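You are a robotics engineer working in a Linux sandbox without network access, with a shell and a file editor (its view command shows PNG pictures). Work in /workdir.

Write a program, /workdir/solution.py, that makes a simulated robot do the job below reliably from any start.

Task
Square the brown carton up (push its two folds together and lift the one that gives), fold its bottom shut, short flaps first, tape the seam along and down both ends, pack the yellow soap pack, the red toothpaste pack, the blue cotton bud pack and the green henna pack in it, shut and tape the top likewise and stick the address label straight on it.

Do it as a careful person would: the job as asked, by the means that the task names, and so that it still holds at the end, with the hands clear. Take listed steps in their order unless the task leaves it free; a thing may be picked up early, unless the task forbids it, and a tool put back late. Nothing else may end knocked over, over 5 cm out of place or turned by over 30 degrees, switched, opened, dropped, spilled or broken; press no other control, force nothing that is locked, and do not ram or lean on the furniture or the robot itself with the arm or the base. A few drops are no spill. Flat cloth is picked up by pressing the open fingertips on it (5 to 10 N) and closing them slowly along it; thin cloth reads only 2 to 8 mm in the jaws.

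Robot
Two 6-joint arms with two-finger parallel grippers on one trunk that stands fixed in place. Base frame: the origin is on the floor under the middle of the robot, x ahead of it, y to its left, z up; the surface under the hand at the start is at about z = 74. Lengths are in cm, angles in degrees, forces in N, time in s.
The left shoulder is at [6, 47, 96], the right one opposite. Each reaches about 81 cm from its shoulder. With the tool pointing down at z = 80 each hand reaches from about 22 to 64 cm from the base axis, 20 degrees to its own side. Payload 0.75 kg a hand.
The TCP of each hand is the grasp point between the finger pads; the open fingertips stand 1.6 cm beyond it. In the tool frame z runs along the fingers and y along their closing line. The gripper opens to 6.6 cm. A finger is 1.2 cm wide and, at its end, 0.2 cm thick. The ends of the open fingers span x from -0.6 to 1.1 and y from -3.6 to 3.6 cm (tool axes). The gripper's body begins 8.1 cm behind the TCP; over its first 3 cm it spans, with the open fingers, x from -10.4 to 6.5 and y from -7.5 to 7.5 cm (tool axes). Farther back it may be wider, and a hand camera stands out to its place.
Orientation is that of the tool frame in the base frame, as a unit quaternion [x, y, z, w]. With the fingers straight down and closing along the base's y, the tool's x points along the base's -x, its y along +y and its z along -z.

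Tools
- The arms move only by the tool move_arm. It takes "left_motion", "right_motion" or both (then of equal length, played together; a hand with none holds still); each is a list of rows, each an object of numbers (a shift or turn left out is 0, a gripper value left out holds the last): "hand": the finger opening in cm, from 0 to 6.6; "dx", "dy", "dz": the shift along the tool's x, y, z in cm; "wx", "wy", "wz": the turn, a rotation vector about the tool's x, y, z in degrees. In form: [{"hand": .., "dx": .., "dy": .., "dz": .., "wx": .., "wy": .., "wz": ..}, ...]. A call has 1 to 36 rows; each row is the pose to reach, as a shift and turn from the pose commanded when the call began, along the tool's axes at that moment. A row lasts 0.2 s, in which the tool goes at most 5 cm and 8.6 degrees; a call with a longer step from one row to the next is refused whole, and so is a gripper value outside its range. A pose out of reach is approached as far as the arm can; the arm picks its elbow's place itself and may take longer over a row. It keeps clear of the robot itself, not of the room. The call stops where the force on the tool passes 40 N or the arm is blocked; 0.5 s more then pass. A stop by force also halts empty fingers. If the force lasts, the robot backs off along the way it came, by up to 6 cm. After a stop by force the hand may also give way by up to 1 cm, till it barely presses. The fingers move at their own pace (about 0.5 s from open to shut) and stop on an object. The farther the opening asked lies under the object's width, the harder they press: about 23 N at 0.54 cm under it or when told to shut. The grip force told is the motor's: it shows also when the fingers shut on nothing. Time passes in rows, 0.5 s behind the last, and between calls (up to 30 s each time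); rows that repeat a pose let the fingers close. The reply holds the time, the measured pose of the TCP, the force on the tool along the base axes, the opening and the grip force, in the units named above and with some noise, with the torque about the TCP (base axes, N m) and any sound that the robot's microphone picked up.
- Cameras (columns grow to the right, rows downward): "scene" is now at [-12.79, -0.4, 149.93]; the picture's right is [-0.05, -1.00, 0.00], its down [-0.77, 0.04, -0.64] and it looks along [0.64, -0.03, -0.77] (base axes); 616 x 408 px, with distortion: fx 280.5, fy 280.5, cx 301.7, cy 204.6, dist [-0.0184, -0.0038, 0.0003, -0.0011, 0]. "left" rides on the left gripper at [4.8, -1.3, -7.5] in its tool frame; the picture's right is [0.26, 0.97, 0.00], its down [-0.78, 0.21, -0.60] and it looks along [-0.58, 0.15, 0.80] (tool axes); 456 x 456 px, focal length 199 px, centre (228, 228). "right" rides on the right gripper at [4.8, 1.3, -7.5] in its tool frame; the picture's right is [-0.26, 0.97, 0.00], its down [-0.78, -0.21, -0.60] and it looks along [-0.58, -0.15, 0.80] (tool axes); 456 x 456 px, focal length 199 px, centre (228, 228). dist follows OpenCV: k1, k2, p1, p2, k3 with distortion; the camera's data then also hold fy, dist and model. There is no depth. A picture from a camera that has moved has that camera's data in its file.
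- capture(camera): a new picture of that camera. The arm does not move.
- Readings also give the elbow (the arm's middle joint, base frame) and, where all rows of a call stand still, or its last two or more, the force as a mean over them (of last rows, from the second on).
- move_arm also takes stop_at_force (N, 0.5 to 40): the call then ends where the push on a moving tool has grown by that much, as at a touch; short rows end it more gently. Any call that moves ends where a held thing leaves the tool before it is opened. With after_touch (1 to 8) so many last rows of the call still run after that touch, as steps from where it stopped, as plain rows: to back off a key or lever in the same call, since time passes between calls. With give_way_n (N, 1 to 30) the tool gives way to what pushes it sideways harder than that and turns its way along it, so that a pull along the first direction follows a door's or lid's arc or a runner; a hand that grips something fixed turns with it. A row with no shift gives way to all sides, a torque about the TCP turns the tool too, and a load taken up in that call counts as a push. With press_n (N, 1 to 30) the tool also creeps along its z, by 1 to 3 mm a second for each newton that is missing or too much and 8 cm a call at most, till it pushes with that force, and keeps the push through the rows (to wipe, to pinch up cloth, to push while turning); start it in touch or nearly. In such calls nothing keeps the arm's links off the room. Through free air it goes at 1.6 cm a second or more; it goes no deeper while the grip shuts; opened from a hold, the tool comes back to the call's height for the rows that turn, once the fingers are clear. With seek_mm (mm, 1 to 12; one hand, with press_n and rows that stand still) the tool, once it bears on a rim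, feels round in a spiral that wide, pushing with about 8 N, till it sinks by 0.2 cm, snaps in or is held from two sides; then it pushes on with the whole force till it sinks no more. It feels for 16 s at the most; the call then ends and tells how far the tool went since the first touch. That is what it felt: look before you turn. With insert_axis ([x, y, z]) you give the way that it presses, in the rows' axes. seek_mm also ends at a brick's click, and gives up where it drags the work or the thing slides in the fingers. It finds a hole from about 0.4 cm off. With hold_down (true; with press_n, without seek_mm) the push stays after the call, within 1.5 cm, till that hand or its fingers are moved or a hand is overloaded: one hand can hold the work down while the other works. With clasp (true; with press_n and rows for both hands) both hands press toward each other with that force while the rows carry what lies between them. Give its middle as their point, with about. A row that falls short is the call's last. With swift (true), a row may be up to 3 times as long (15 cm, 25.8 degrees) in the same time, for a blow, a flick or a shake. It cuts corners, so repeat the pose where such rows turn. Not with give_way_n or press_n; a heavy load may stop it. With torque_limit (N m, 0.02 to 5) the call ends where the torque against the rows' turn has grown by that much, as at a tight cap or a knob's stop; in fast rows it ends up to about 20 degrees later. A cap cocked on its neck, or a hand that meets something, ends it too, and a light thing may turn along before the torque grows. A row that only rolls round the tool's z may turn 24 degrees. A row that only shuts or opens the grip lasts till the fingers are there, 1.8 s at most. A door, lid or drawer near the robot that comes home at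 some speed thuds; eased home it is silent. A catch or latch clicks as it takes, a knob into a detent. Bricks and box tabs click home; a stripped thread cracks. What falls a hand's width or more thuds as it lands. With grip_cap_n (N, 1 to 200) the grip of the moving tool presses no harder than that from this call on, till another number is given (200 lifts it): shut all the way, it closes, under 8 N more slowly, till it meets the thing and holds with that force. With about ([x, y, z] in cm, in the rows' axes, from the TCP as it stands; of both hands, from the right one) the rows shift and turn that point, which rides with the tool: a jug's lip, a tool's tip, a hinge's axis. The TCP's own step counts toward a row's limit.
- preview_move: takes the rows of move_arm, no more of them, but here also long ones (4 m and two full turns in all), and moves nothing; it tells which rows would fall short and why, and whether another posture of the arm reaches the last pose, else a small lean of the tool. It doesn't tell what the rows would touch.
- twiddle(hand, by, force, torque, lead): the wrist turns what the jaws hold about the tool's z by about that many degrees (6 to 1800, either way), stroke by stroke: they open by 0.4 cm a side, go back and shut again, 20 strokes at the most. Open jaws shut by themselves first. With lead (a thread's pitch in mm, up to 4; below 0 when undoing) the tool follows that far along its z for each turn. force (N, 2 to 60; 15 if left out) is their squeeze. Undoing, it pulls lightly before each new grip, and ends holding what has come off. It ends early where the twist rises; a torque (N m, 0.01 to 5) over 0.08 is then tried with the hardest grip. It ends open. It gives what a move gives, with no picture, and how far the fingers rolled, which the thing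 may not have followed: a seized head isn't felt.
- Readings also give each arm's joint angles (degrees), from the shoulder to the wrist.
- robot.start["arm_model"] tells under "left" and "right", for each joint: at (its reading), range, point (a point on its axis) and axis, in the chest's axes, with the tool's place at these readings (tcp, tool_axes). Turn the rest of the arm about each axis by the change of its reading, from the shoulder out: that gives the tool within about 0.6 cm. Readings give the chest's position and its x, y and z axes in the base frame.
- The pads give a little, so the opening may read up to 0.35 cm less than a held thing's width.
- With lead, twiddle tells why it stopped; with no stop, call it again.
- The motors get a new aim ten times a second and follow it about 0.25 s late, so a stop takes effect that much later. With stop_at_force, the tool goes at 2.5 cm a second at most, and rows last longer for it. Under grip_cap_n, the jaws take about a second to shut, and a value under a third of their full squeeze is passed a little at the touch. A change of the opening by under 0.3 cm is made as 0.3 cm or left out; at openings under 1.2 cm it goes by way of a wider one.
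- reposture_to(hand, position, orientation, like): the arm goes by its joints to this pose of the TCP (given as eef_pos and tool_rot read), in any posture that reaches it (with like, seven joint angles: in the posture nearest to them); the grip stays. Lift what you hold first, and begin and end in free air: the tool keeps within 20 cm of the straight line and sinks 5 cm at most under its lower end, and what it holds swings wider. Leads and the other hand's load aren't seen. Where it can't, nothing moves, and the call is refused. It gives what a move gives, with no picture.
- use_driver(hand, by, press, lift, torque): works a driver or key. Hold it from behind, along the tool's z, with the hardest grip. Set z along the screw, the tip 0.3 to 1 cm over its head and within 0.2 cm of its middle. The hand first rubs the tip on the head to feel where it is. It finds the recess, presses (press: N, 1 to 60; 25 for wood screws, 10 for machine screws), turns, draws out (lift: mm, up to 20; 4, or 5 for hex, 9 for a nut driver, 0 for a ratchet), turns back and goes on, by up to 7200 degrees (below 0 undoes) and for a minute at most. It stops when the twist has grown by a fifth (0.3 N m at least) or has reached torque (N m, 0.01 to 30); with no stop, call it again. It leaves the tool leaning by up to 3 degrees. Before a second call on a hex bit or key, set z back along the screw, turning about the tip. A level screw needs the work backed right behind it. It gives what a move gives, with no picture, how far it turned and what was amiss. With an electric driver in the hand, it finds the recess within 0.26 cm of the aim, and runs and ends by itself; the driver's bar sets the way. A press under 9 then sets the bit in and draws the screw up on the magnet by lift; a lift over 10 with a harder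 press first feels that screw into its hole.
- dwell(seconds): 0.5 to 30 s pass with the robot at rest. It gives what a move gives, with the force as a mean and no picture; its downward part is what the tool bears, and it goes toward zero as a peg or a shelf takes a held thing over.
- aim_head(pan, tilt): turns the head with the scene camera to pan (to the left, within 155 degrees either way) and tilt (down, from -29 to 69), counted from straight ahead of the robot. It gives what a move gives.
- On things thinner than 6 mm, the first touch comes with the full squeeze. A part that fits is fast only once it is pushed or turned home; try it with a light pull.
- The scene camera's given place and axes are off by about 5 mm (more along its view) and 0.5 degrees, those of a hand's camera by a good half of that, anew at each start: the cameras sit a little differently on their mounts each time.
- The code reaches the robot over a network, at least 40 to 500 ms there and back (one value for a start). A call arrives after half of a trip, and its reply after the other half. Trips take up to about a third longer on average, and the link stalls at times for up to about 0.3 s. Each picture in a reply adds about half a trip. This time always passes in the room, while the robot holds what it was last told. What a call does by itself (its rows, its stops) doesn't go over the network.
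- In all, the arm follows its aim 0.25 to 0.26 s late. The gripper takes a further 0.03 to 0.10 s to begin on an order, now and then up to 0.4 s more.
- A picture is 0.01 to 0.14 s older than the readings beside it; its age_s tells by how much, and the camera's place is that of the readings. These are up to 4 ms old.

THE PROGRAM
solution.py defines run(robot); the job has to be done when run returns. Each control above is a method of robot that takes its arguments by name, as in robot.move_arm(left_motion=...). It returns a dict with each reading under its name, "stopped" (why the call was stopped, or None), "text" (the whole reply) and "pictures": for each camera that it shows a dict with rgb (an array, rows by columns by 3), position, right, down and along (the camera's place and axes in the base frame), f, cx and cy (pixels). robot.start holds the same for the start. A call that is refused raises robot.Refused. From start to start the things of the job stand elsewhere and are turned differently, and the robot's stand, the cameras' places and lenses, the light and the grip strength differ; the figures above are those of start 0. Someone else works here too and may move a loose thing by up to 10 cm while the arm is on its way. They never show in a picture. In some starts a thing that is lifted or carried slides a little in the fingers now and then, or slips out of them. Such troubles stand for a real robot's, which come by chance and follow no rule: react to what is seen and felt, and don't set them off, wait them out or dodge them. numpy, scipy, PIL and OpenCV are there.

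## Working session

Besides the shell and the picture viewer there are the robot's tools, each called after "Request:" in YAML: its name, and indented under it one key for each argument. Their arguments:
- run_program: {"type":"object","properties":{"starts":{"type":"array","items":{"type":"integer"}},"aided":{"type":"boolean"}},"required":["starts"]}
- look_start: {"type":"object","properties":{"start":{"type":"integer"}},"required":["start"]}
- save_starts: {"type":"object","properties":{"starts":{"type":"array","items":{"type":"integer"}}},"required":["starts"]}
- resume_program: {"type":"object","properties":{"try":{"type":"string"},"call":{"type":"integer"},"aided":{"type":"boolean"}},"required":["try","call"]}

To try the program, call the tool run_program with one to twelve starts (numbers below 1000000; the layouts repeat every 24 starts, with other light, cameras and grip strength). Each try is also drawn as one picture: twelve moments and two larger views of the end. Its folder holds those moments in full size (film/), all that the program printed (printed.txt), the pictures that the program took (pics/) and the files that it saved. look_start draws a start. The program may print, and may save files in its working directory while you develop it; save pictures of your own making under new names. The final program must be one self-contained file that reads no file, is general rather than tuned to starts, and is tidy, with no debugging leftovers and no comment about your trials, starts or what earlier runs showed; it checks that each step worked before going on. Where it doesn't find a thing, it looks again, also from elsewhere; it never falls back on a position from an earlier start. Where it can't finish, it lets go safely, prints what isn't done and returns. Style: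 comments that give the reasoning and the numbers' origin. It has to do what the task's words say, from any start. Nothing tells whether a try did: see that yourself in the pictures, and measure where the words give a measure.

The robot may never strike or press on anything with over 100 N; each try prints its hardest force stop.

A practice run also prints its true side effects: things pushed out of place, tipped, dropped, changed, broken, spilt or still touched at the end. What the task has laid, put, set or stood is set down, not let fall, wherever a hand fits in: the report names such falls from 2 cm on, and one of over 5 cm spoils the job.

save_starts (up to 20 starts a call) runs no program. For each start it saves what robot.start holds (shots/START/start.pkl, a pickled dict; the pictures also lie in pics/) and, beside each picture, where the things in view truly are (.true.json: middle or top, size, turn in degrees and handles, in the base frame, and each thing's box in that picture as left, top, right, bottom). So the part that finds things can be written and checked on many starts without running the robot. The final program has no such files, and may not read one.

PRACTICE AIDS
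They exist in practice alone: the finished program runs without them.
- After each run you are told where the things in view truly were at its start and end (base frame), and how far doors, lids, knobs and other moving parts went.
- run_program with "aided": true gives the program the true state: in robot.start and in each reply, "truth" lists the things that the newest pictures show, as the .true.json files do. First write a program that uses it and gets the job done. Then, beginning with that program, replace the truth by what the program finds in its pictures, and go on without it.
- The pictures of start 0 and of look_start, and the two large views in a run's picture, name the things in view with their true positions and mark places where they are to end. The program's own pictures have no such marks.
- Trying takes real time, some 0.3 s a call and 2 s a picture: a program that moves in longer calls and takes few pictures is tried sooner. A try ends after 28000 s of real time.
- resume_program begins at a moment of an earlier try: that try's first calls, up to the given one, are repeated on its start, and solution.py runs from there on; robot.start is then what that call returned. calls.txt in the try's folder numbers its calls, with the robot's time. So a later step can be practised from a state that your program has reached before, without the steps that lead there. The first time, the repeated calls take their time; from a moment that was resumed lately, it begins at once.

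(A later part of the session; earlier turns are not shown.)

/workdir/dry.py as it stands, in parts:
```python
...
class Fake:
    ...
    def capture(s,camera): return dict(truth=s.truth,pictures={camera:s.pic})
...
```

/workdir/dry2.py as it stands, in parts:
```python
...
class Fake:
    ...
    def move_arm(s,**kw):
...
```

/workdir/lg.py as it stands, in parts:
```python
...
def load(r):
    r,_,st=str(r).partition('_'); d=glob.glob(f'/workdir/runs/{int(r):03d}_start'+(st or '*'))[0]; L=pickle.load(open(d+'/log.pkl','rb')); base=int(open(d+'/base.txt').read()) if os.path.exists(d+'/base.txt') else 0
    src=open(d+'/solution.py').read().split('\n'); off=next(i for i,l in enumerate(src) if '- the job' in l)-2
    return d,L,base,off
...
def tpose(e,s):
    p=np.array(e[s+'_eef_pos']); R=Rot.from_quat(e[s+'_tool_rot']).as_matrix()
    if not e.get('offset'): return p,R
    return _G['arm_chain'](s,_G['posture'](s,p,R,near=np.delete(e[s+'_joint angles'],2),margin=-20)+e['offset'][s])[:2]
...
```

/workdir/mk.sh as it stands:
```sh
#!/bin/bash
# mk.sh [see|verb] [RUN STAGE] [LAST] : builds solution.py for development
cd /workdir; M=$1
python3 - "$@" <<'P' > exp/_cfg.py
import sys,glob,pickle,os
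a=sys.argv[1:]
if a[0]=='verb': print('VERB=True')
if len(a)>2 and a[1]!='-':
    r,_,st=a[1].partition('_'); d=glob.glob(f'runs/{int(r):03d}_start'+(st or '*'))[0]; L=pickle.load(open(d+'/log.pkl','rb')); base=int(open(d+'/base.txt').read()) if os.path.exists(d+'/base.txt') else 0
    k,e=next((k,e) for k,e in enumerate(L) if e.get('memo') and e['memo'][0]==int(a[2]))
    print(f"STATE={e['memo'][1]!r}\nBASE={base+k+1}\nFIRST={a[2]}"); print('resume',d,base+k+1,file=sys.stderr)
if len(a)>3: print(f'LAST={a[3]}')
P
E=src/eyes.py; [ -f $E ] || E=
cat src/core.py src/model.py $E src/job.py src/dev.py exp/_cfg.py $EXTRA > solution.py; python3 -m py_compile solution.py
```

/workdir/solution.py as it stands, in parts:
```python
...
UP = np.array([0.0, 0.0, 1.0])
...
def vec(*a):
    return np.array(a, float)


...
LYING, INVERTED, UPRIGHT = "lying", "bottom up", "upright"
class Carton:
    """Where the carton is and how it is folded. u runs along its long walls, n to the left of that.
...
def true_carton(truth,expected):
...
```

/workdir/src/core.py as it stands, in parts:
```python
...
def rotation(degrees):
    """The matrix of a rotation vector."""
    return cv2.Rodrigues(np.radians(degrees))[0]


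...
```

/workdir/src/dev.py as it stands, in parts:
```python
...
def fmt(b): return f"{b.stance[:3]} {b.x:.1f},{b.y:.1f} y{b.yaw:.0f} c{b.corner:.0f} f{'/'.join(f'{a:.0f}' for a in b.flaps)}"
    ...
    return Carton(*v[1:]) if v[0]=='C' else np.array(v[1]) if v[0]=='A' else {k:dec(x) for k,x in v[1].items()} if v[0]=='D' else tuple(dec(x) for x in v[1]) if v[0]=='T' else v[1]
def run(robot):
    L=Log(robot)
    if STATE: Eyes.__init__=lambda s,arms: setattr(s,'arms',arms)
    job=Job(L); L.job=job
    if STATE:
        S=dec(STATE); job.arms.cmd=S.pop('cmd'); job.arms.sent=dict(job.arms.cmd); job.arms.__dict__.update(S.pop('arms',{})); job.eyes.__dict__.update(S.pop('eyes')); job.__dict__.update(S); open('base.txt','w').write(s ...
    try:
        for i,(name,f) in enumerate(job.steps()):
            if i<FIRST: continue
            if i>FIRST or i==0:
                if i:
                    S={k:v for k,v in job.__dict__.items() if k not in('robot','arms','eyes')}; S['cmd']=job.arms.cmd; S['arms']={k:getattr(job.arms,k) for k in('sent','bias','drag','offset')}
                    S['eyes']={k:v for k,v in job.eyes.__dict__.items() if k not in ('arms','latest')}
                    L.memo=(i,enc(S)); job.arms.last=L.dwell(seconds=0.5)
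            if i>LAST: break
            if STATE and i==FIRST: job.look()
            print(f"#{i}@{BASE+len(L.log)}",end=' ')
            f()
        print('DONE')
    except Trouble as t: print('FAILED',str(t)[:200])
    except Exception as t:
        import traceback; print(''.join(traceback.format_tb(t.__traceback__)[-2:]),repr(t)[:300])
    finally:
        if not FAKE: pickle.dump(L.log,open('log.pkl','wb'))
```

```bash
cd /workdir && python3 lg.py 74_27 366 384 a | cut -c1-200; python3 - <<'P'
from lg import *
G={}; exec(open('/workdir/solution.py').read(),G); globals().update({k:G[k] for k in 'true_carton Carton vec UP UPRIGHT'.split()})
for dd in sorted(glob.glob('runs/07[34]_start*')):
    r=dd[6:8]+'_'+dd.split('start')[1]
    d,L,base,off=load(r); o=''; P={}
    for k,e in enumerate(L):
        st=[n for n,l in e['stack']]
        T={t['name']:t for t in e.get('truth',[])}
        if 'fold_top_short_flaps' in st and e['call']=='dwell':
            b=true_carton(e['truth'],Carton(UPRIGHT,39,-11,-32))
            for kk in range(k-8,k+1):
                for t in L[kk].get('truth',[]):
                    if t['name'].endswith('pack'): P[t['name'].split()[0][:3]]=(vec(*t['centre']),true_carton(L[kk]['truth'],b))
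            p,R=tpose(e,'left'); tip=p+R@[.25,0,1.6]-b.top
            o+=f" {k+1} L({tip@b.u:.1f},{tip@b.n:.1f},{tip[2]:.1f}) ro{e['right_opening']:.1f} f{b.flaps[0]:.0f}/{b.flaps[1]:.0f} c{b.corner:.0f} "+' '.join(f"{n}({(c-bb.centre)@bb.u:.1f},{(c-bb.centre)@bb.n:.1f})" for n,(c,bb) in sorted(P.items()) if bb and n in('blu','gre'))
            kk=next(i for i in range(k,len(L)) if L[i]['call']=='move_arm' and len(L[i]['args'].get('right_motion',[]))>15 and L[i]['stack'][3][0]=='fold_long_flaps' or (L[i]['call']=='move_arm' and 'fold_long_flaps' in [n for n,l in L[i]['stack']] and 'travel' not in [n for n,l in L[i]['stack']] and len(L[i]['args'].get('right_motion',[]))>15))
            b2=true_carton(L[kk]['truth'],b); o+=f" -> slid {(b2.centre-b.centre)@b.n:.1f} yaw {b2.yaw-b.yaw:.0f} f{b2.flaps[3]:.0f} |"
    print(r,o)
P
```

```text
366 step:735  l[44.9  0.  82.7]e[0.9 0.6 1. ]o0.0 r[ 31.9 -22.4  83.2]e[0.4 0.1 0.5]o0.0 C[34.1, -18.2, 79.0]y149t90 bbf90 btf-103 fbf90 ftf-98 ltf59 rbf90 rtf62
367 step:736  l[43.3 -2.9 96.9]e[-0.2  0.1  0.3]o0.0 r[ 33.2 -20.2  96.6]e[-0.  -0.2 -0.1]o0.0 C[34.0, -18.4, 79.0]y149t90 bbf90 btf-52 fbf90 ftf-48 ltf59 lw91 rtf62
368 step:737  l[ 60.5  12.6 121. ]e[-0.2  0.4 -0.9]o0.0 r[ 40.2 -46.1 102.3]e[-0.2 -0.  -0.2]o0.0 C[34.0, -18.4, 79.0]y149t90 btf-52 fbf90 ftf-48 lbf90 ltf59 lw91
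369 step:737 repost C[34.0, -18.4, 79.0]y149t90 fbf90 ftf-48 lbf90 ltf59 lw91 rtf62
370 step:737  l[ 39.5  46.  102. ]e[-0.9 -0.  -0.5]o0.0 C[34.0, -18.4, 79.0]y149t90 ftf-48 ltf59 lw91
371 carton:-122 scene C[34.0, -18.4, 79.0]y149t90 ftf-48 ltf59 lw91
372 fold_top:488  l[24.4 -0.8 92.8]e[-0.3  0.1  0.3]o0.0 r[ 54.4 -17.9  92.3]e[ 0.1  0.1 -0.1]o6.6 C[34.0, -18.4, 79.0]y149t90 btf-52 ftf-48 lbf90 ltf59 lw91 rbf90 rtf62
373 still_th:-108 scene C[34.0, -18.4, 79.0]y149t90 btf-52 ftf-48 lbf90 ltf59 lw91 rbf90 rtf62
374 fold_top:490  l[27.6 -2.5 88.5]e[ 0.3 -0.  -0.5]o0.0 r[ 54.  -17.7  88.5]e[ 0.1  0.  -0. ]o6.6 C[34.0, -18.4, 79.0]y149t90 btf-52 ftf-48 lbf90 ltf59 lw91 rbf90 rtf62
375 fold_top:492  l[34.3 -6.1 82.6]e[ 2.9 -0.7  4. ]o0.0 r[ 52.1 -16.9  87.9]e[ 0.2 -0.3 -0.4]o6.6 C[34.0, -18.4, 79.0]y149t90 bbf90 btf-52 fbf90 ltf59 lw91 rbf90 rtf106
376 fold_top:494  r[ 49.4 -15.1  81.6]e[ 0.3 -0.1  0.3]o6.6 C[34.0, -18.4, 79.0]y149t90 bbf90 btf-52 lbf90 ltf122 lw91 rbf90 rtf106
377 fold_top:495  r[ 48.8 -14.5  81.2]e[-0.3  0.5 -0.1]o0.8 C[33.7, -18.2, 79.0]y149t90 bbf90 btf-52 lbf90 ltf167 lw91 rbf90 rtf106
378 fold_top:496 dwell C[33.7, -18.2, 79.0]y149t90 bbf90 btf-52 lbf90 ltf169 lw91 rbf90 rtf106
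379 fold_top:497  r[ 49.3 -15.4  92.9]e[ 0.2 -0.4 -0.5]o6.0 C[33.7, -18.2, 79.0]y149t90 bbf90 btf-52 fbf90 ftf-48 ltf112 rbf90 rtf106
380 fold_lon:472  r[ 54.  -27.7  99. ]e[ 0.1  0.1 -0.1]o0.0 C[33.7, -18.2, 79.0]y149t90 bbf90 btf-52 fbf90 ftf-48 ltf112 rbf90 rtf106
381 fold_lon:472 repost C[33.7, -18.2, 79.0]y149t90 bbf90 btf-52 fbf90 ftf-48 ltf112 rbf90 rtf106
382 fold_lon:472  r[ 25.6 -25.7  96.3]e[-0.1 -0.   0.2]o0.0 C[33.7, -18.2, 79.0]y149t90 bbf90 btf-52 fbf90 ftf-48 ltf112 rbf90 rtf106
383 fold_lon:475  r[ 28.5 -21.4  85.8]e[ 0.3 -0.1 -0.3]o0.0 C[33.6, -18.2, 79.0]y149t90 bbf90 btf-52 fbf90 ftf-48 ltf112 rbf90 rtf106
384 fold_lon:476  STOP 20 (right hand): the force on the tool passed r[ 34.9 -11.7  87.9]e[0. 0. 0.]o0.0 C[37.1, -16.3, 79.0]y168t90 bbf90 btf-52 fbf90 ftf44 lbf90 ltf112 rbf90 rtf105
73_0  335 L(-5.8,2.3,-1.0) ro0.6 f104/172 c90 blu(-2.3,3.3) gre(-2.4,-3.7) -> slid -0.0 yaw -0 f91 |
73_10  319 L(-6.4,2.5,-1.2) ro0.5 f104/172 c92 blu(-2.2,4.5) gre(-2.4,-3.4) -> slid 0.0 yaw 0 f91 |
73_11  343 L(-7.0,2.8,-1.4) ro0.6 f104/172 c93 blu(-2.0,3.5) gre(-2.4,-3.5) -> slid -0.0 yaw 0 f91 |
73_12  316 L(-6.8,2.6,-1.3) ro0.5 f104/172 c90 blu(-2.0,4.1) gre(-2.3,-3.4) -> slid 0.0 yaw 0 f91 |
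73_13 
73_14  336 L(-6.4,3.0,-1.3) ro0.5 f104/172 c92 blu(-2.1,4.1) gre(-2.1,-3.4) -> slid 0.0 yaw -0 f91 |
73_17  325 L(-6.8,2.7,-1.1) ro0.6 f104/172 c93 blu(-2.4,4.2) gre(-2.1,-3.5) -> slid -0.0 yaw -0 f91 |
73_18  323 L(-5.7,3.8,-1.4) ro0.6 f104/172 c91 blu(-1.7,4.6) gre(-2.5,-3.4) -> slid 0.0 yaw 0 f91 |
73_19  321 L(-5.7,2.8,-0.7) ro0.6 f104/172 c93 blu(-1.6,4.6) gre(-2.2,-3.2) -> slid -0.0 yaw 0 f91 |
74_13  335 L(-6.4,2.9,-1.4) ro0.5 f104/172 c92 blu(-2.2,3.4) gre(-2.0,-3.6) -> slid 0.0 yaw 0 f91 |
74_18  327 L(-5.6,3.6,-1.5) ro0.7 f104/170 c92 blu(-2.3,4.2) gre(-2.2,-3.5) -> slid 0.0 yaw -0 f91 |
74_25  322 L(-6.2,3.1,-1.2) ro0.5 f104/172 c91 blu(-2.0,3.9) gre(-2.8,-3.5) -> slid 0.0 yaw 0 f91 |
74_26  318 L(-6.6,2.8,-1.1) ro0.7 f104/168 c91 blu(-1.5,4.3) gre(-2.1,-3.3) -> slid -0.0 yaw 0 f91 |
74_27  324 L(-6.4,2.7,-1.5) ro2.1 f104/108 c89 blu(-0.2,3.9) gre(-3.1,-3.5) -> slid 5.7 yaw 18 f-10 | 378 L(-5.9,2.9,-1.7) ro0.7 f106/169 c89 blu(3.1,4.1) gre(-3.2,-3.4) -> slid 3.0 yaw 18 f44 | 428 L(-6.4,2.7,-1.4) ro0.6 f104/172 c89 blu(0.0,4.4) gre(-3.1,-3.5) -> slid 0.0 yaw -0 f91 |
74_28  320 L(-6.3,2.6,-1.3) ro0.6 f104/170 c91 blu(-2.0,3.6) gre(-2.2,-3.4) -> slid -0.0 yaw 0 f91 |
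74_30  356 L(-6.4,2.4,-1.4) ro0.7 f104/166 c91 blu(-2.2,3.8) gre(-2.9,-3.4) -> slid 0.0 yaw -0 f90 |
74_31  324 L(-6.3,2.6,-1.2) ro0.6 f104/172 c91 blu(-1.4,3.8) gre(-1.6,-3.4) -> slid 1.5 yaw 8 f91 |
74_32  335 L(-6.6,2.6,-1.4) ro0.6 f104/172 c92 blu(-2.1,4.3) gre(-2.4,-3.4) -> slid -0.0 yaw -0 f91 |
74_35  331 L(-6.2,2.7,-1.4) ro0.7 f104/167 c93 blu(-1.4,2.3) gre(-2.0,-3.9) -> slid 3.2 yaw 19 f42 |
74_39  329 L(-6.5,3.2,-1.4) ro0.6 f104/172 c91 blu(-1.9,4.1) gre(-2.5,-3.5) -> slid -0.0 yaw 0 f91 |
74_40  321 L(-6.8,2.2,-1.3) ro0.5 f104/172 c92 blu(-1.8,3.7) gre(-2.4,-3.6) -> slid 0.0 yaw 0 f91 |
```

```bash
cd /workdir && grep -n "def hand_points" -A16 dry.py; python3 -W ignore - <<'P'
from lg import *
from dry import hand_points
import math
G={}; exec(open('/workdir/solution.py').read(),G); globals().update({k:G[k] for k in 'true_carton Carton vec UP UPRIGHT'.split()})
for dd in sorted(glob.glob('runs/07[34]_start*')):
    r=dd[6:8]+'_'+dd.split('start')[1]
    d,L,base,off=load(r); o=''
    for k,e in enumerate(L):
        st=[n for n,l in e['stack']]
        if 'fold_top_short_flaps' in st and e['call']=='dwell':
            kk=next(i for i in range(k,len(L)) if (L[i]['call']=='move_arm' and 'fold_long_flaps' in [n for n,l in L[i]['stack']] and 'travel' not in [n for n,l in L[i]['stack']] and len(L[i]['args'].get('right_motion',[]))>15))
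            e=L[kk-1]; b=true_carton(e['truth'],Carton(UPRIGHT,39,-11,-32))
            p,R=tpose(e,'left'); B=np.c_[b.u,b.n,UP]
            c=(p+R@[-2,-7.5*np.sign(R[:,1]@b.n),-8.1]-b.centre)@B-[0,0,4.8]; c2=(p+R@[2,-7.5*np.sign(R[:,1]@b.n),-8.1]-b.centre)@B-[0,0,4.8]
            b2=true_carton(L[kk]['truth'],b)
            p2,R2=tpose(L[kk],'right'); t=(p2+R2@[.25,0,1.6]-b2.centre)@np.c_[b2.u,b2.n,UP]-[0,0,4.8]
            p2,R2=tpose(e,'right'); t0=(p2+R2@[.25,0,1.6]-b.centre)@B-[0,0,4.8]
            o+=f" dip {math.degrees(math.asin(-R[2,2])):.0f} az {G['azimuth'](R[:,2])-b.yaw:.0f} rail {c} {c2} Fz {L[k]['left_force'][2]:.0f} R0 {t0} R {t} yaw {b2.yaw-b.yaw:.0f} f{b2.flaps[3]:.0f} |"
    print(r,o)
P
```

```text
16:def hand_points(g): return _hp(round(g,1))
17-class Fake:
18-    class Refused(Exception): pass
19-    def __init__(s,G,L,i):
20-        s.carry={}; s.G=G; s.start=dict(L[i]); s.state=dict(L[i]); s.truth=[e for e in L[:i+3] if e['call']=='capture'][-1].get('truth',[]) if any(e['call']=='capture' for e in L[:i+3]) else []
21-        s.pic=next((e['pic'] for e in L if 'pic' in e),None); s.t=0; s.n=0
22-        s.cmd=dict(L[i+1]['cmd0']); s.q={k:np.delete(np.array(s.start[k+'_joint angles']),2) for k in s.cmd}; s.g={k:s.start[k+'_opening'] for k in s.cmd}
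23-        s.boxes=[('table',(0,0,64),(200,200,10)),('platform',(0,0,73),(17,60,10))]
24-    def reply(s):
25-        r=dict(s.state); r['stopped']=None; r['truth']=s.truth; r['t']=s.t
26-        for k,(p,R) in s.cmd.items():
27-            r[k+'_eef_pos']=list(p); r[k+'_tool_rot']=list(Rot.from_matrix(R).as_quat()); r[k+'_joint angles']=list(np.insert(s.q[k],2,0)); r[k+'_opening']=s.g[k]
28-        return r
29-    def capture(s,camera): return dict(truth=s.truth,pictures={camera:s.pic})
30-    def dwell(s,seconds): return s.reply()
31-    def aim_head(s,**k): return s.reply()
32-    def reposture_to(s,hand,position,orientation,like):
73_0  dip 45 az 2 rail [-10.8  -5.4   7.9] [-13.6  -5.5   5.1] Fz 24 R0 [ -2.6 -13.4   1.8] R [-3.5 -1.8  0.3] yaw 0 f91 |
73_10  dip 45 az -0 rail [-11.6  -5.    7.7] [-14.4  -5.1   4.9] Fz 22 R0 [ -3.6 -13.3   1.8] R [-3.9 -1.6  0.4] yaw 0 f91 |
73_11  dip 46 az 1 rail [-12.   -4.8   7.5] [-14.9  -4.8   4.7] Fz 21 R0 [ -4.  -13.2   1.6] R [-4.8 -1.5  0.5] yaw -0 f91 |
73_12  dip 45 az 1 rail [-11.9  -5.    7.6] [-14.8  -5.    4.8] Fz 22 R0 [ -3.7 -13.1   1.9] R [-4.3 -1.3  0.7] yaw 0 f91 |
73_13 
73_14  dip 46 az 1 rail [-11.5  -4.7   7.5] [-14.3  -4.7   4.7] Fz 22 R0 [ -3.8 -13.1   1.7] R [-4.1 -1.5  0.4] yaw -0 f91 |
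73_17  dip 46 az 1 rail [-11.8  -4.9   7.8] [-14.6  -5.    4.9] Fz 21 R0 [ -3.6 -13.5   1.5] R [-4.1 -1.7  0.4] yaw -0 f91 |
73_18  dip 46 az 1 rail [-10.8  -3.9   7.4] [-13.6  -3.9   4.6] Fz 20 R0 [ -3.1 -12.1   1.4] R [-3.9 -0.9  0.4] yaw 0 f91 |
73_19  dip 45 az 0 rail [-10.7  -4.7   8.1] [-13.6  -4.8   5.3] Fz 24 R0 [ -3.  -13.2   1.5] R [-3.3 -1.7  0.4] yaw 0 f91 |
74_13  dip 45 az 1 rail [-11.5  -4.8   7.4] [-14.3  -4.9   4.5] Fz 27 R0 [ -3.6 -13.3   1.3] R [-4.2 -1.2  0.5] yaw -0 f91 |
74_18  dip 45 az 1 rail [-10.7  -4.    7.3] [-13.6  -4.    4.5] Fz 27 R0 [ -2.9 -12.1   1.7] R [-3.4 -0.8  0.4] yaw -0 f91 |
74_25  dip 46 az 0 rail [-11.5  -4.5   7.5] [-14.3  -4.5   4.7] Fz 22 R0 [ -3.5 -13.    1.7] R [-3.6 -1.5  0.3] yaw 0 f91 |
74_26  dip 45 az 0 rail [-11.8  -4.7   7.7] [-14.6  -4.7   4.9] Fz 28 R0 [ -3.9 -13.    1.8] R [-3.9 -1.2  0.4] yaw 0 f91 |
74_27  dip 45 az -2 rail [-11.9  -4.7   7.3] [-14.7  -4.5   4.5] Fz 26 R0 [ -4.3 -13.8   1.7] R [-3.7 -7.9 -1. ] yaw 18 f-10 | dip 45 az 1 rail [-11.   -4.9   7. ] [-13.8  -4.9   4.2] Fz 27 R0 [ -3.  -13.1   1.9] R [-3.2 -3.6  4.1] yaw 18 f44 | dip 46 az 1 rail [-11.6  -4.9   7.4] [-14.4  -4.9   4.7] Fz 21 R0 [ -3.4 -13.3   1.9] R [-3.7 -1.9  0.4] yaw -0 f91 |
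74_28  dip 45 az 1 rail [-11.3  -4.9   7.6] [-14.2  -5.    4.8] Fz 22 R0 [ -2.9 -13.    1.6] R [-3.7 -1.4  0.4] yaw 0 f91 |
74_30  dip 46 az -1 rail [-11.6  -5.    7.5] [-14.5  -5.    4.7] Fz 20 R0 [ -3.9 -13.1   2.1] R [-4.  -1.8  0.4] yaw -0 f90 |
74_31  dip 45 az 1 rail [-11.4  -5.    7.7] [-14.2  -5.1   4.9] Fz 22 R0 [ -3.7 -13.    1.7] R [-4.3 -2.3  0.5] yaw 8 f91 |
74_32  dip 46 az 1 rail [-11.7  -4.9   7.5] [-14.6  -5.    4.7] Fz 20 R0 [ -3.4 -12.6   2. ] R [-4.1 -1.1  0.4] yaw 0 f91 |
74_35  dip 45 az 1 rail [-11.3  -5.    7.5] [-14.1  -5.1   4.6] Fz 24 R0 [ -3.5 -13.8   1.4] R [-3.9 -4.6  3.8] yaw 19 f42 |
74_39  dip 46 az 1 rail [-11.5  -4.4   7.5] [-14.4  -4.4   4.7] Fz 22 R0 [ -3.9 -12.8   1.9] R [-4.  -1.4  0.4] yaw -0 f91 |
74_40  dip 46 az -0 rail [-11.9  -5.4   7.6] [-14.8  -5.4   4.8] Fz 20 R0 [ -4.1 -13.9   1.8] R [-4.5 -2.3  0.4] yaw 0 f91 |
```

```bash
cd /workdir && python3 - <<'P'
from lg import *
d,L,base,off=load('74_35'); rows=L[336]['args']['right_motion']
open('exp/j1.py','w').write('ROWS='+repr(rows)+'''
def run(robot):
    def M(r): return vec(r['dx'],r['dy'],r['dz']),rotation(vec(r['wx'],r['wy'],r['wz']))
    p0,R0=np.zeros(3),np.eye(3); k=0
    for n in (4,3,2,2,2,2,2,1,1):
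        rows=[]
        for r in ROWS[k:k+n]:
            p,R=M(r); s=R0.T@(p-p0); w=Rot.from_matrix(R0.T@R).as_rotvec(degrees=True)
            rows.append(dict(zip(("dx","dy","dz","wx","wy","wz"),map(float,(*s,*w)))))
        p0,R0=p,R; k+=n
        e=robot.move_arm(right_motion=rows); b=true_carton(e['truth'],Carton(UPRIGHT,39,-11,-32))
        print(k,fmt(b),'t%.1f'%b.tilt,'R',vec(*e['right_eef_pos']),vec(*e['right_force']),'L',vec(*e['left_eef_pos']),vec(*e['left_force']),str(e['stopped'])[:30])
        if k>8: robot.capture(camera='scene'); robot.capture(camera='left')
        if e['stopped']: break
''')
P
EXTRA=exp/j1.py ./mk.sh see
```

```text
(no output)
```

Request:
resume_program:
  try: "runs/074_start35"
  call: 336
  aided: true

```text
start 35: the program ran to its end; ended at 797 s after 17 calls; force stops 1, the hardest at 40 N; side effects: parcel right top is still touched; parcel front top is still touched; picture: runs/075_start35/film.png
truly, at the start (base frame, cm): yellow soap pack middle [31.5, 25.5, 76.4], turned -1.0 degrees; brown carton inside top [32.8, 5.5, 81.8], turned -87.0 degrees; red toothpaste pack middle [34.0, 34.4, 76.4], turned -1.0 degrees; blue cotton bud pack middle [49.2, 34.1, 76.6], turned -1.0 degrees; green henna pack middle [46.5, 25.2, 76.5], turned -1.0 degrees; address label middle [44.4, -47.0, 82.3], turned -92.0 degrees; brown carton back wall middle [37.8, -9.3, 75.1], turned to 178.0 degrees (shut 90.0, open 0.0); brown carton back bottom flap middle [29.2, -9.7, 75.1], turned to 0.0 degrees (shut 90.0, open 0.0); brown carton back top flap middle [46.4, -8.8, 75.1], turned to 0.0 degrees (shut 90.0, open 0.0); brown carton front bottom flap middle [28.4, 5.3, 74.2], turned to 0.0 degrees (shut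 90.0, open 0.0); brown carton left wall middle [36.9, 9.2, 74.8], turned to 2.0 degrees (shut 90.0, open 0.0); brown carton left bottom flap middle [28.6, 8.8, 74.8], turned to 0.0 degrees (shut 90.0, open 0.0); brown carton front top flap middle [45.7, 6.1, 74.2], turned to 0.0 degrees (shut 90.0, open 0.0); brown carton left top flap middle [45.1, 9.6, 74.8], turned to 0.0 degrees (shut 90.0, open 0.0); beige parts board middle [40.1, 29.3, 74.4], turned -91.0 degrees; red tape gun middle [41.5, -33.0, 77.7], turned -2.0 degrees
truly, at the end (base frame, cm): brown carton middle [37.3, -17.2, 79.0], turned 160.0 degrees; yellow soap pack middle [39.5, -7.0, 76.2], turned -20.0 degrees; blue cotton bud pack middle [39.7, -9.8, 79.6], turned -19.0 degrees; green henna pack middle [36.2, -13.9, 79.6], turned -20.0 degrees; address label middle [44.4, -47.0, 82.3], turned -92.0 degrees; brown carton front top flap middle [38.1, -14.9, 86.8], turned to 39.1 degrees (shut 90.0, open 0.0); brown carton right top flap middle [32.6, -7.2, 82.5], turned to 103.6 degrees (shut 90.0, open 0.0); brown carton back wall middle [41.9, -2.5, 79.0], turned to 92.6 degrees (shut 90.0, open 0.0); brown carton back top flap middle [42.9, 0.1, 86.4], turned to -46.3 degrees (shut 90.0, open 0.0); brown carton right wall middle [29.1, -6.0, 79.0], turned to 87.4 degrees (shut 90.0, open 0.0); brown carton left top flap middle [46.5, -12.5, 82.6], turned to 101.6 degrees (shut 90.0, open 0.0); brown carton left bottom flap middle [46.5, -12.5, 74.5], turned to 89.7 degrees (shut 90.0, open 0.0); brown carton left wall middle [50.1, -13.7, 79.0], turned to 87.4 degrees (shut 90.0, open 0.0); red tape gun middle [42.0, -32.5, 77.7], turned -2.0 degrees; black parts board middle [41.2, -39.8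, 74.4], turned -92.0 degrees; beige parts board middle [40.1, 29.3, 74.4], turned -91.0 degrees
truly, parts that move: brown carton back wall turns from 90 (shut) to 0 (open) degrees: 178 at the start, 45 to 178 on the way, 92.6 at the end; brown carton back bottom flap turns from 90 (shut) to 0 (open) degrees: 0 at the start, 0 to 90.7 on the way, 90 at the end; brown carton back top flap turns from 90 (shut) to 0 (open) degrees: 0 at the start, -104.3 to 2.4 on the way, -46.3 at the end; brown carton front bottom flap turns from 90 (shut) to 0 (open) degrees: 0 at the start, 0 to 90.7 on the way, 90 at the end; brown carton left wall turns from 90 (shut) to 0 (open) degrees: 2 at the start, 2 to 135 on the way, 87.4 at the end; brown carton left bottom flap turns from 90 (shut) to 0 (open) degrees: 0 at the start, 0 to 172 on the way, 89.7 at the end; brown carton front top flap turns from 90 (shut) to 0 (open) degrees: 0 at the start, -98.4 to 39.3 on the way, 39.1 at the end; brown carton left top flap turns from 90 (shut) to 0 (open) degrees: 0 at the start, 0 to 172 on the way, 101.6 at the end
4 upr 38.5,-12.0 y-33 c93 f0/102/-43/-37 t0.1 R [ 27.2 -19.8  88.7] [ -0.9  -4.3 -12.1] L [33.8 -6.2 83.8] [ 4.1 -0.1 22.5] None
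7 upr 38.5,-12.0 y-33 c93 f0/102/-43/-22 t0.1 R [ 27.9 -18.6  89.7] [ -1.7  -3.4 -12.6] L [33.8 -6.2 83.8] [ 3.8 -0.7 22.4] None
9 upr 38.5,-12.0 y-33 c93 f0/102/-43/-8 t0.0 R [ 28.6 -17.6  90.1] [ -1.5  -3.7 -12.3] L [33.8 -6.2 83.8] [ 3.6 -0.5 22.2] None
11 upr 38.5,-12.0 y-33 c93 f104/102/-43/7 t0.0 R [ 29.5 -16.2  90.3] [-5.7 -9.1  2.6] L [33.8 -6.2 83.8] [ 4.3 -1.5 23.5] None
13 upr 38.5,-12.0 y-33 c93 f104/102/-43/23 t0.0 R [ 30.3 -14.8  89.9] [ -7.8 -12.5   5.1] L [33.9 -6.2 83.8] [ 4.5  0.2 22.5] None
15 upr 39.1,-11.0 y-27 c93 f105/102/-43/32 t0.1 R [ 31.6 -13.7  89.5] [ -7.6 -15.8  10.3] L [34.9 -5.5 83.5] [ 5.7  4.  17. ] None
17 upr 39.6,-9.9 y-20 c93 f104/102/-46/39 t0.0 R [ 32.7 -12.7  89.2] [-1.5  0.2  2.1] L [35.9 -4.7 83.4] [-1.3  6.9  1.2] stopped in row 2 (right hand):
```

```bash
cd /workdir && ls runs/075_start35/pics | tail -22; python3 - <<'P'
import cv2,glob,numpy as np
f=sorted(glob.glob('runs/075_start35/pics/*scene.png'))[-4:]; g=sorted(glob.glob('runs/075_start35/pics/*left.png'))[-4:]
a=np.hstack([cv2.resize(cv2.imread(x)[170:320,230:400],None,fx=2.6,fy=2.6,interpolation=cv2.INTER_CUBIC) for x in f])
b=np.hstack([cv2.resize(cv2.imread(x),(442,442)) for x in g])
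cv2.imwrite('v/t.png',np.clip(np.vstack([a,b])*1.5,0,255).astype(np.uint8))
P
```

```text
390_scene.json
390_scene.png
391_left.json
391_left.png
393_scene.json
393_scene.png
394_left.json
394_left.png
396_scene.json
396_scene.png
397_left.json
397_left.png
399_scene.json
399_scene.png
400_left.json
400_left.png
402_scene.json
402_scene.png
403_left.json
403_left.png
```

View /workdir/v/t.png

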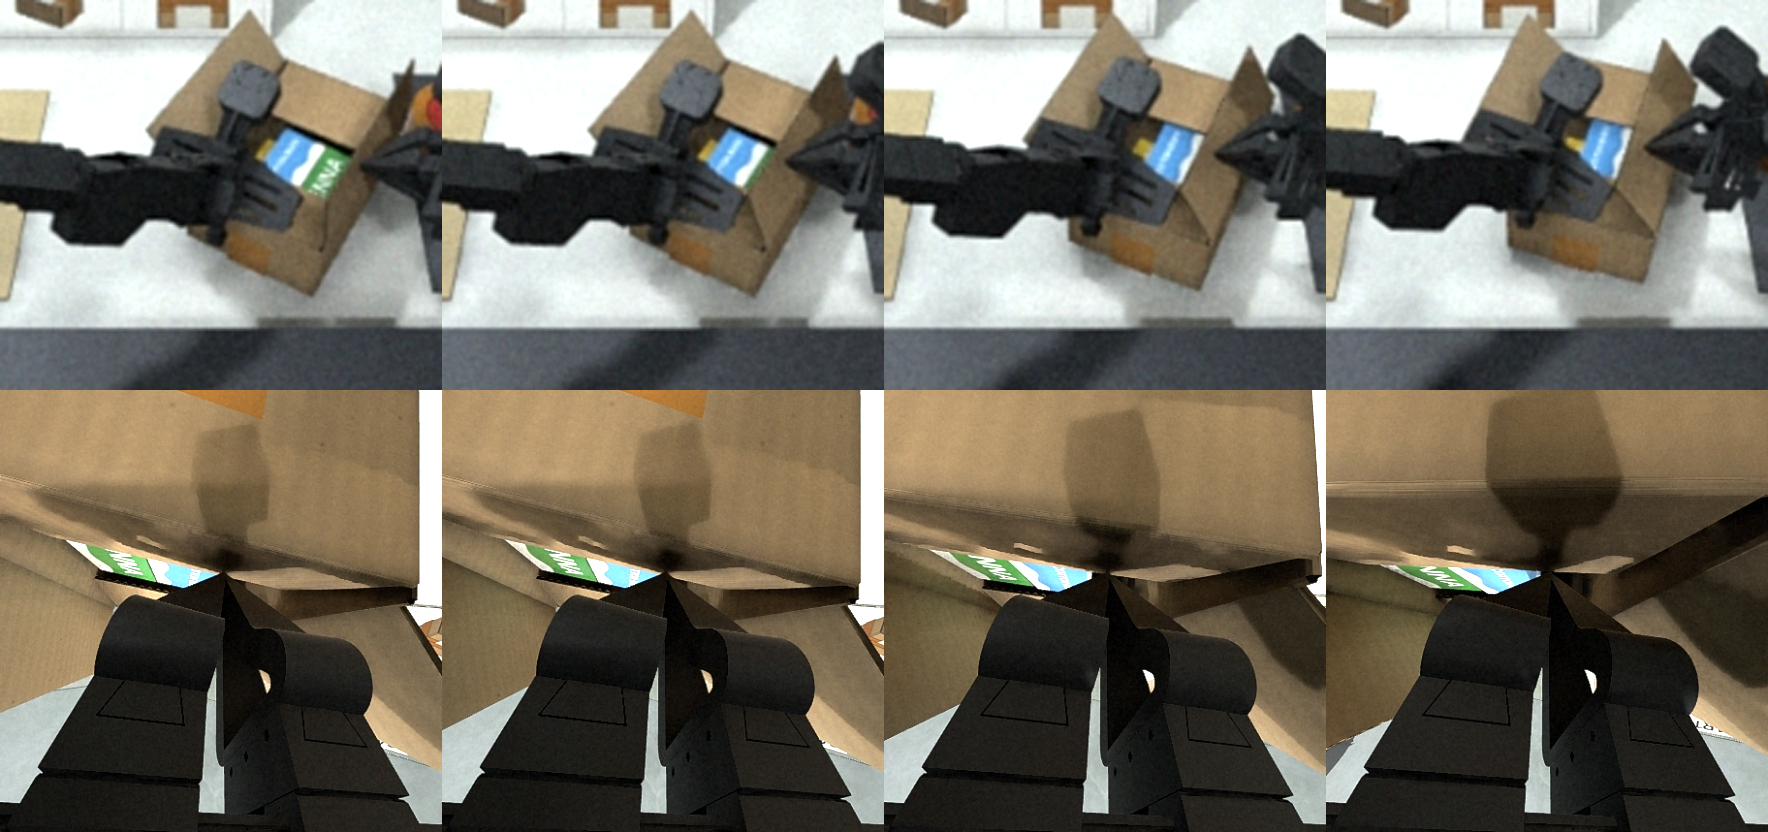

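```bash
cd /workdir && wc -l src/*.py && cat mk.sh
```

```text
   310 src/core.py
    71 src/dbg.py
   147 src/dev.py
   482 src/eyes.py
   873 src/job.py
    98 src/model.py
    14 src/run.py
  1995 total
#!/bin/bash
# mk.sh [see|verb] [RUN STAGE] [LAST] : builds solution.py for development
cd /workdir; M=$1
python3 - "$@" <<'P' > exp/_cfg.py
import sys,glob,pickle,os
a=sys.argv[1:]
if a[0]=='verb': print('VERB=True')
if len(a)>2 and a[1]!='-':
    r,_,st=a[1].partition('_'); d=glob.glob(f'runs/{int(r):03d}_start'+(st or '*'))[0]; L=pickle.load(open(d+'/log.pkl','rb')); base=int(open(d+'/base.txt').read()) if os.path.exists(d+'/base.txt') else 0
    k,e=next((k,e) for k,e in enumerate(L) if e.get('memo') and e['memo'][0]==int(a[2]))
    print(f"STATE={e['memo'][1]!r}\nBASE={base+k+1}\nFIRST={a[2]}"); print('resume',d,base+k+1,file=sys.stderr)
if len(a)>3: print(f'LAST={a[3]}')
P
E=src/eyes.py; [ -f $E ] || E=
cat src/core.py src/model.py $E src/job.py src/dev.py exp/_cfg.py $EXTRA > solution.py; python3 -m py_compile solution.py
```

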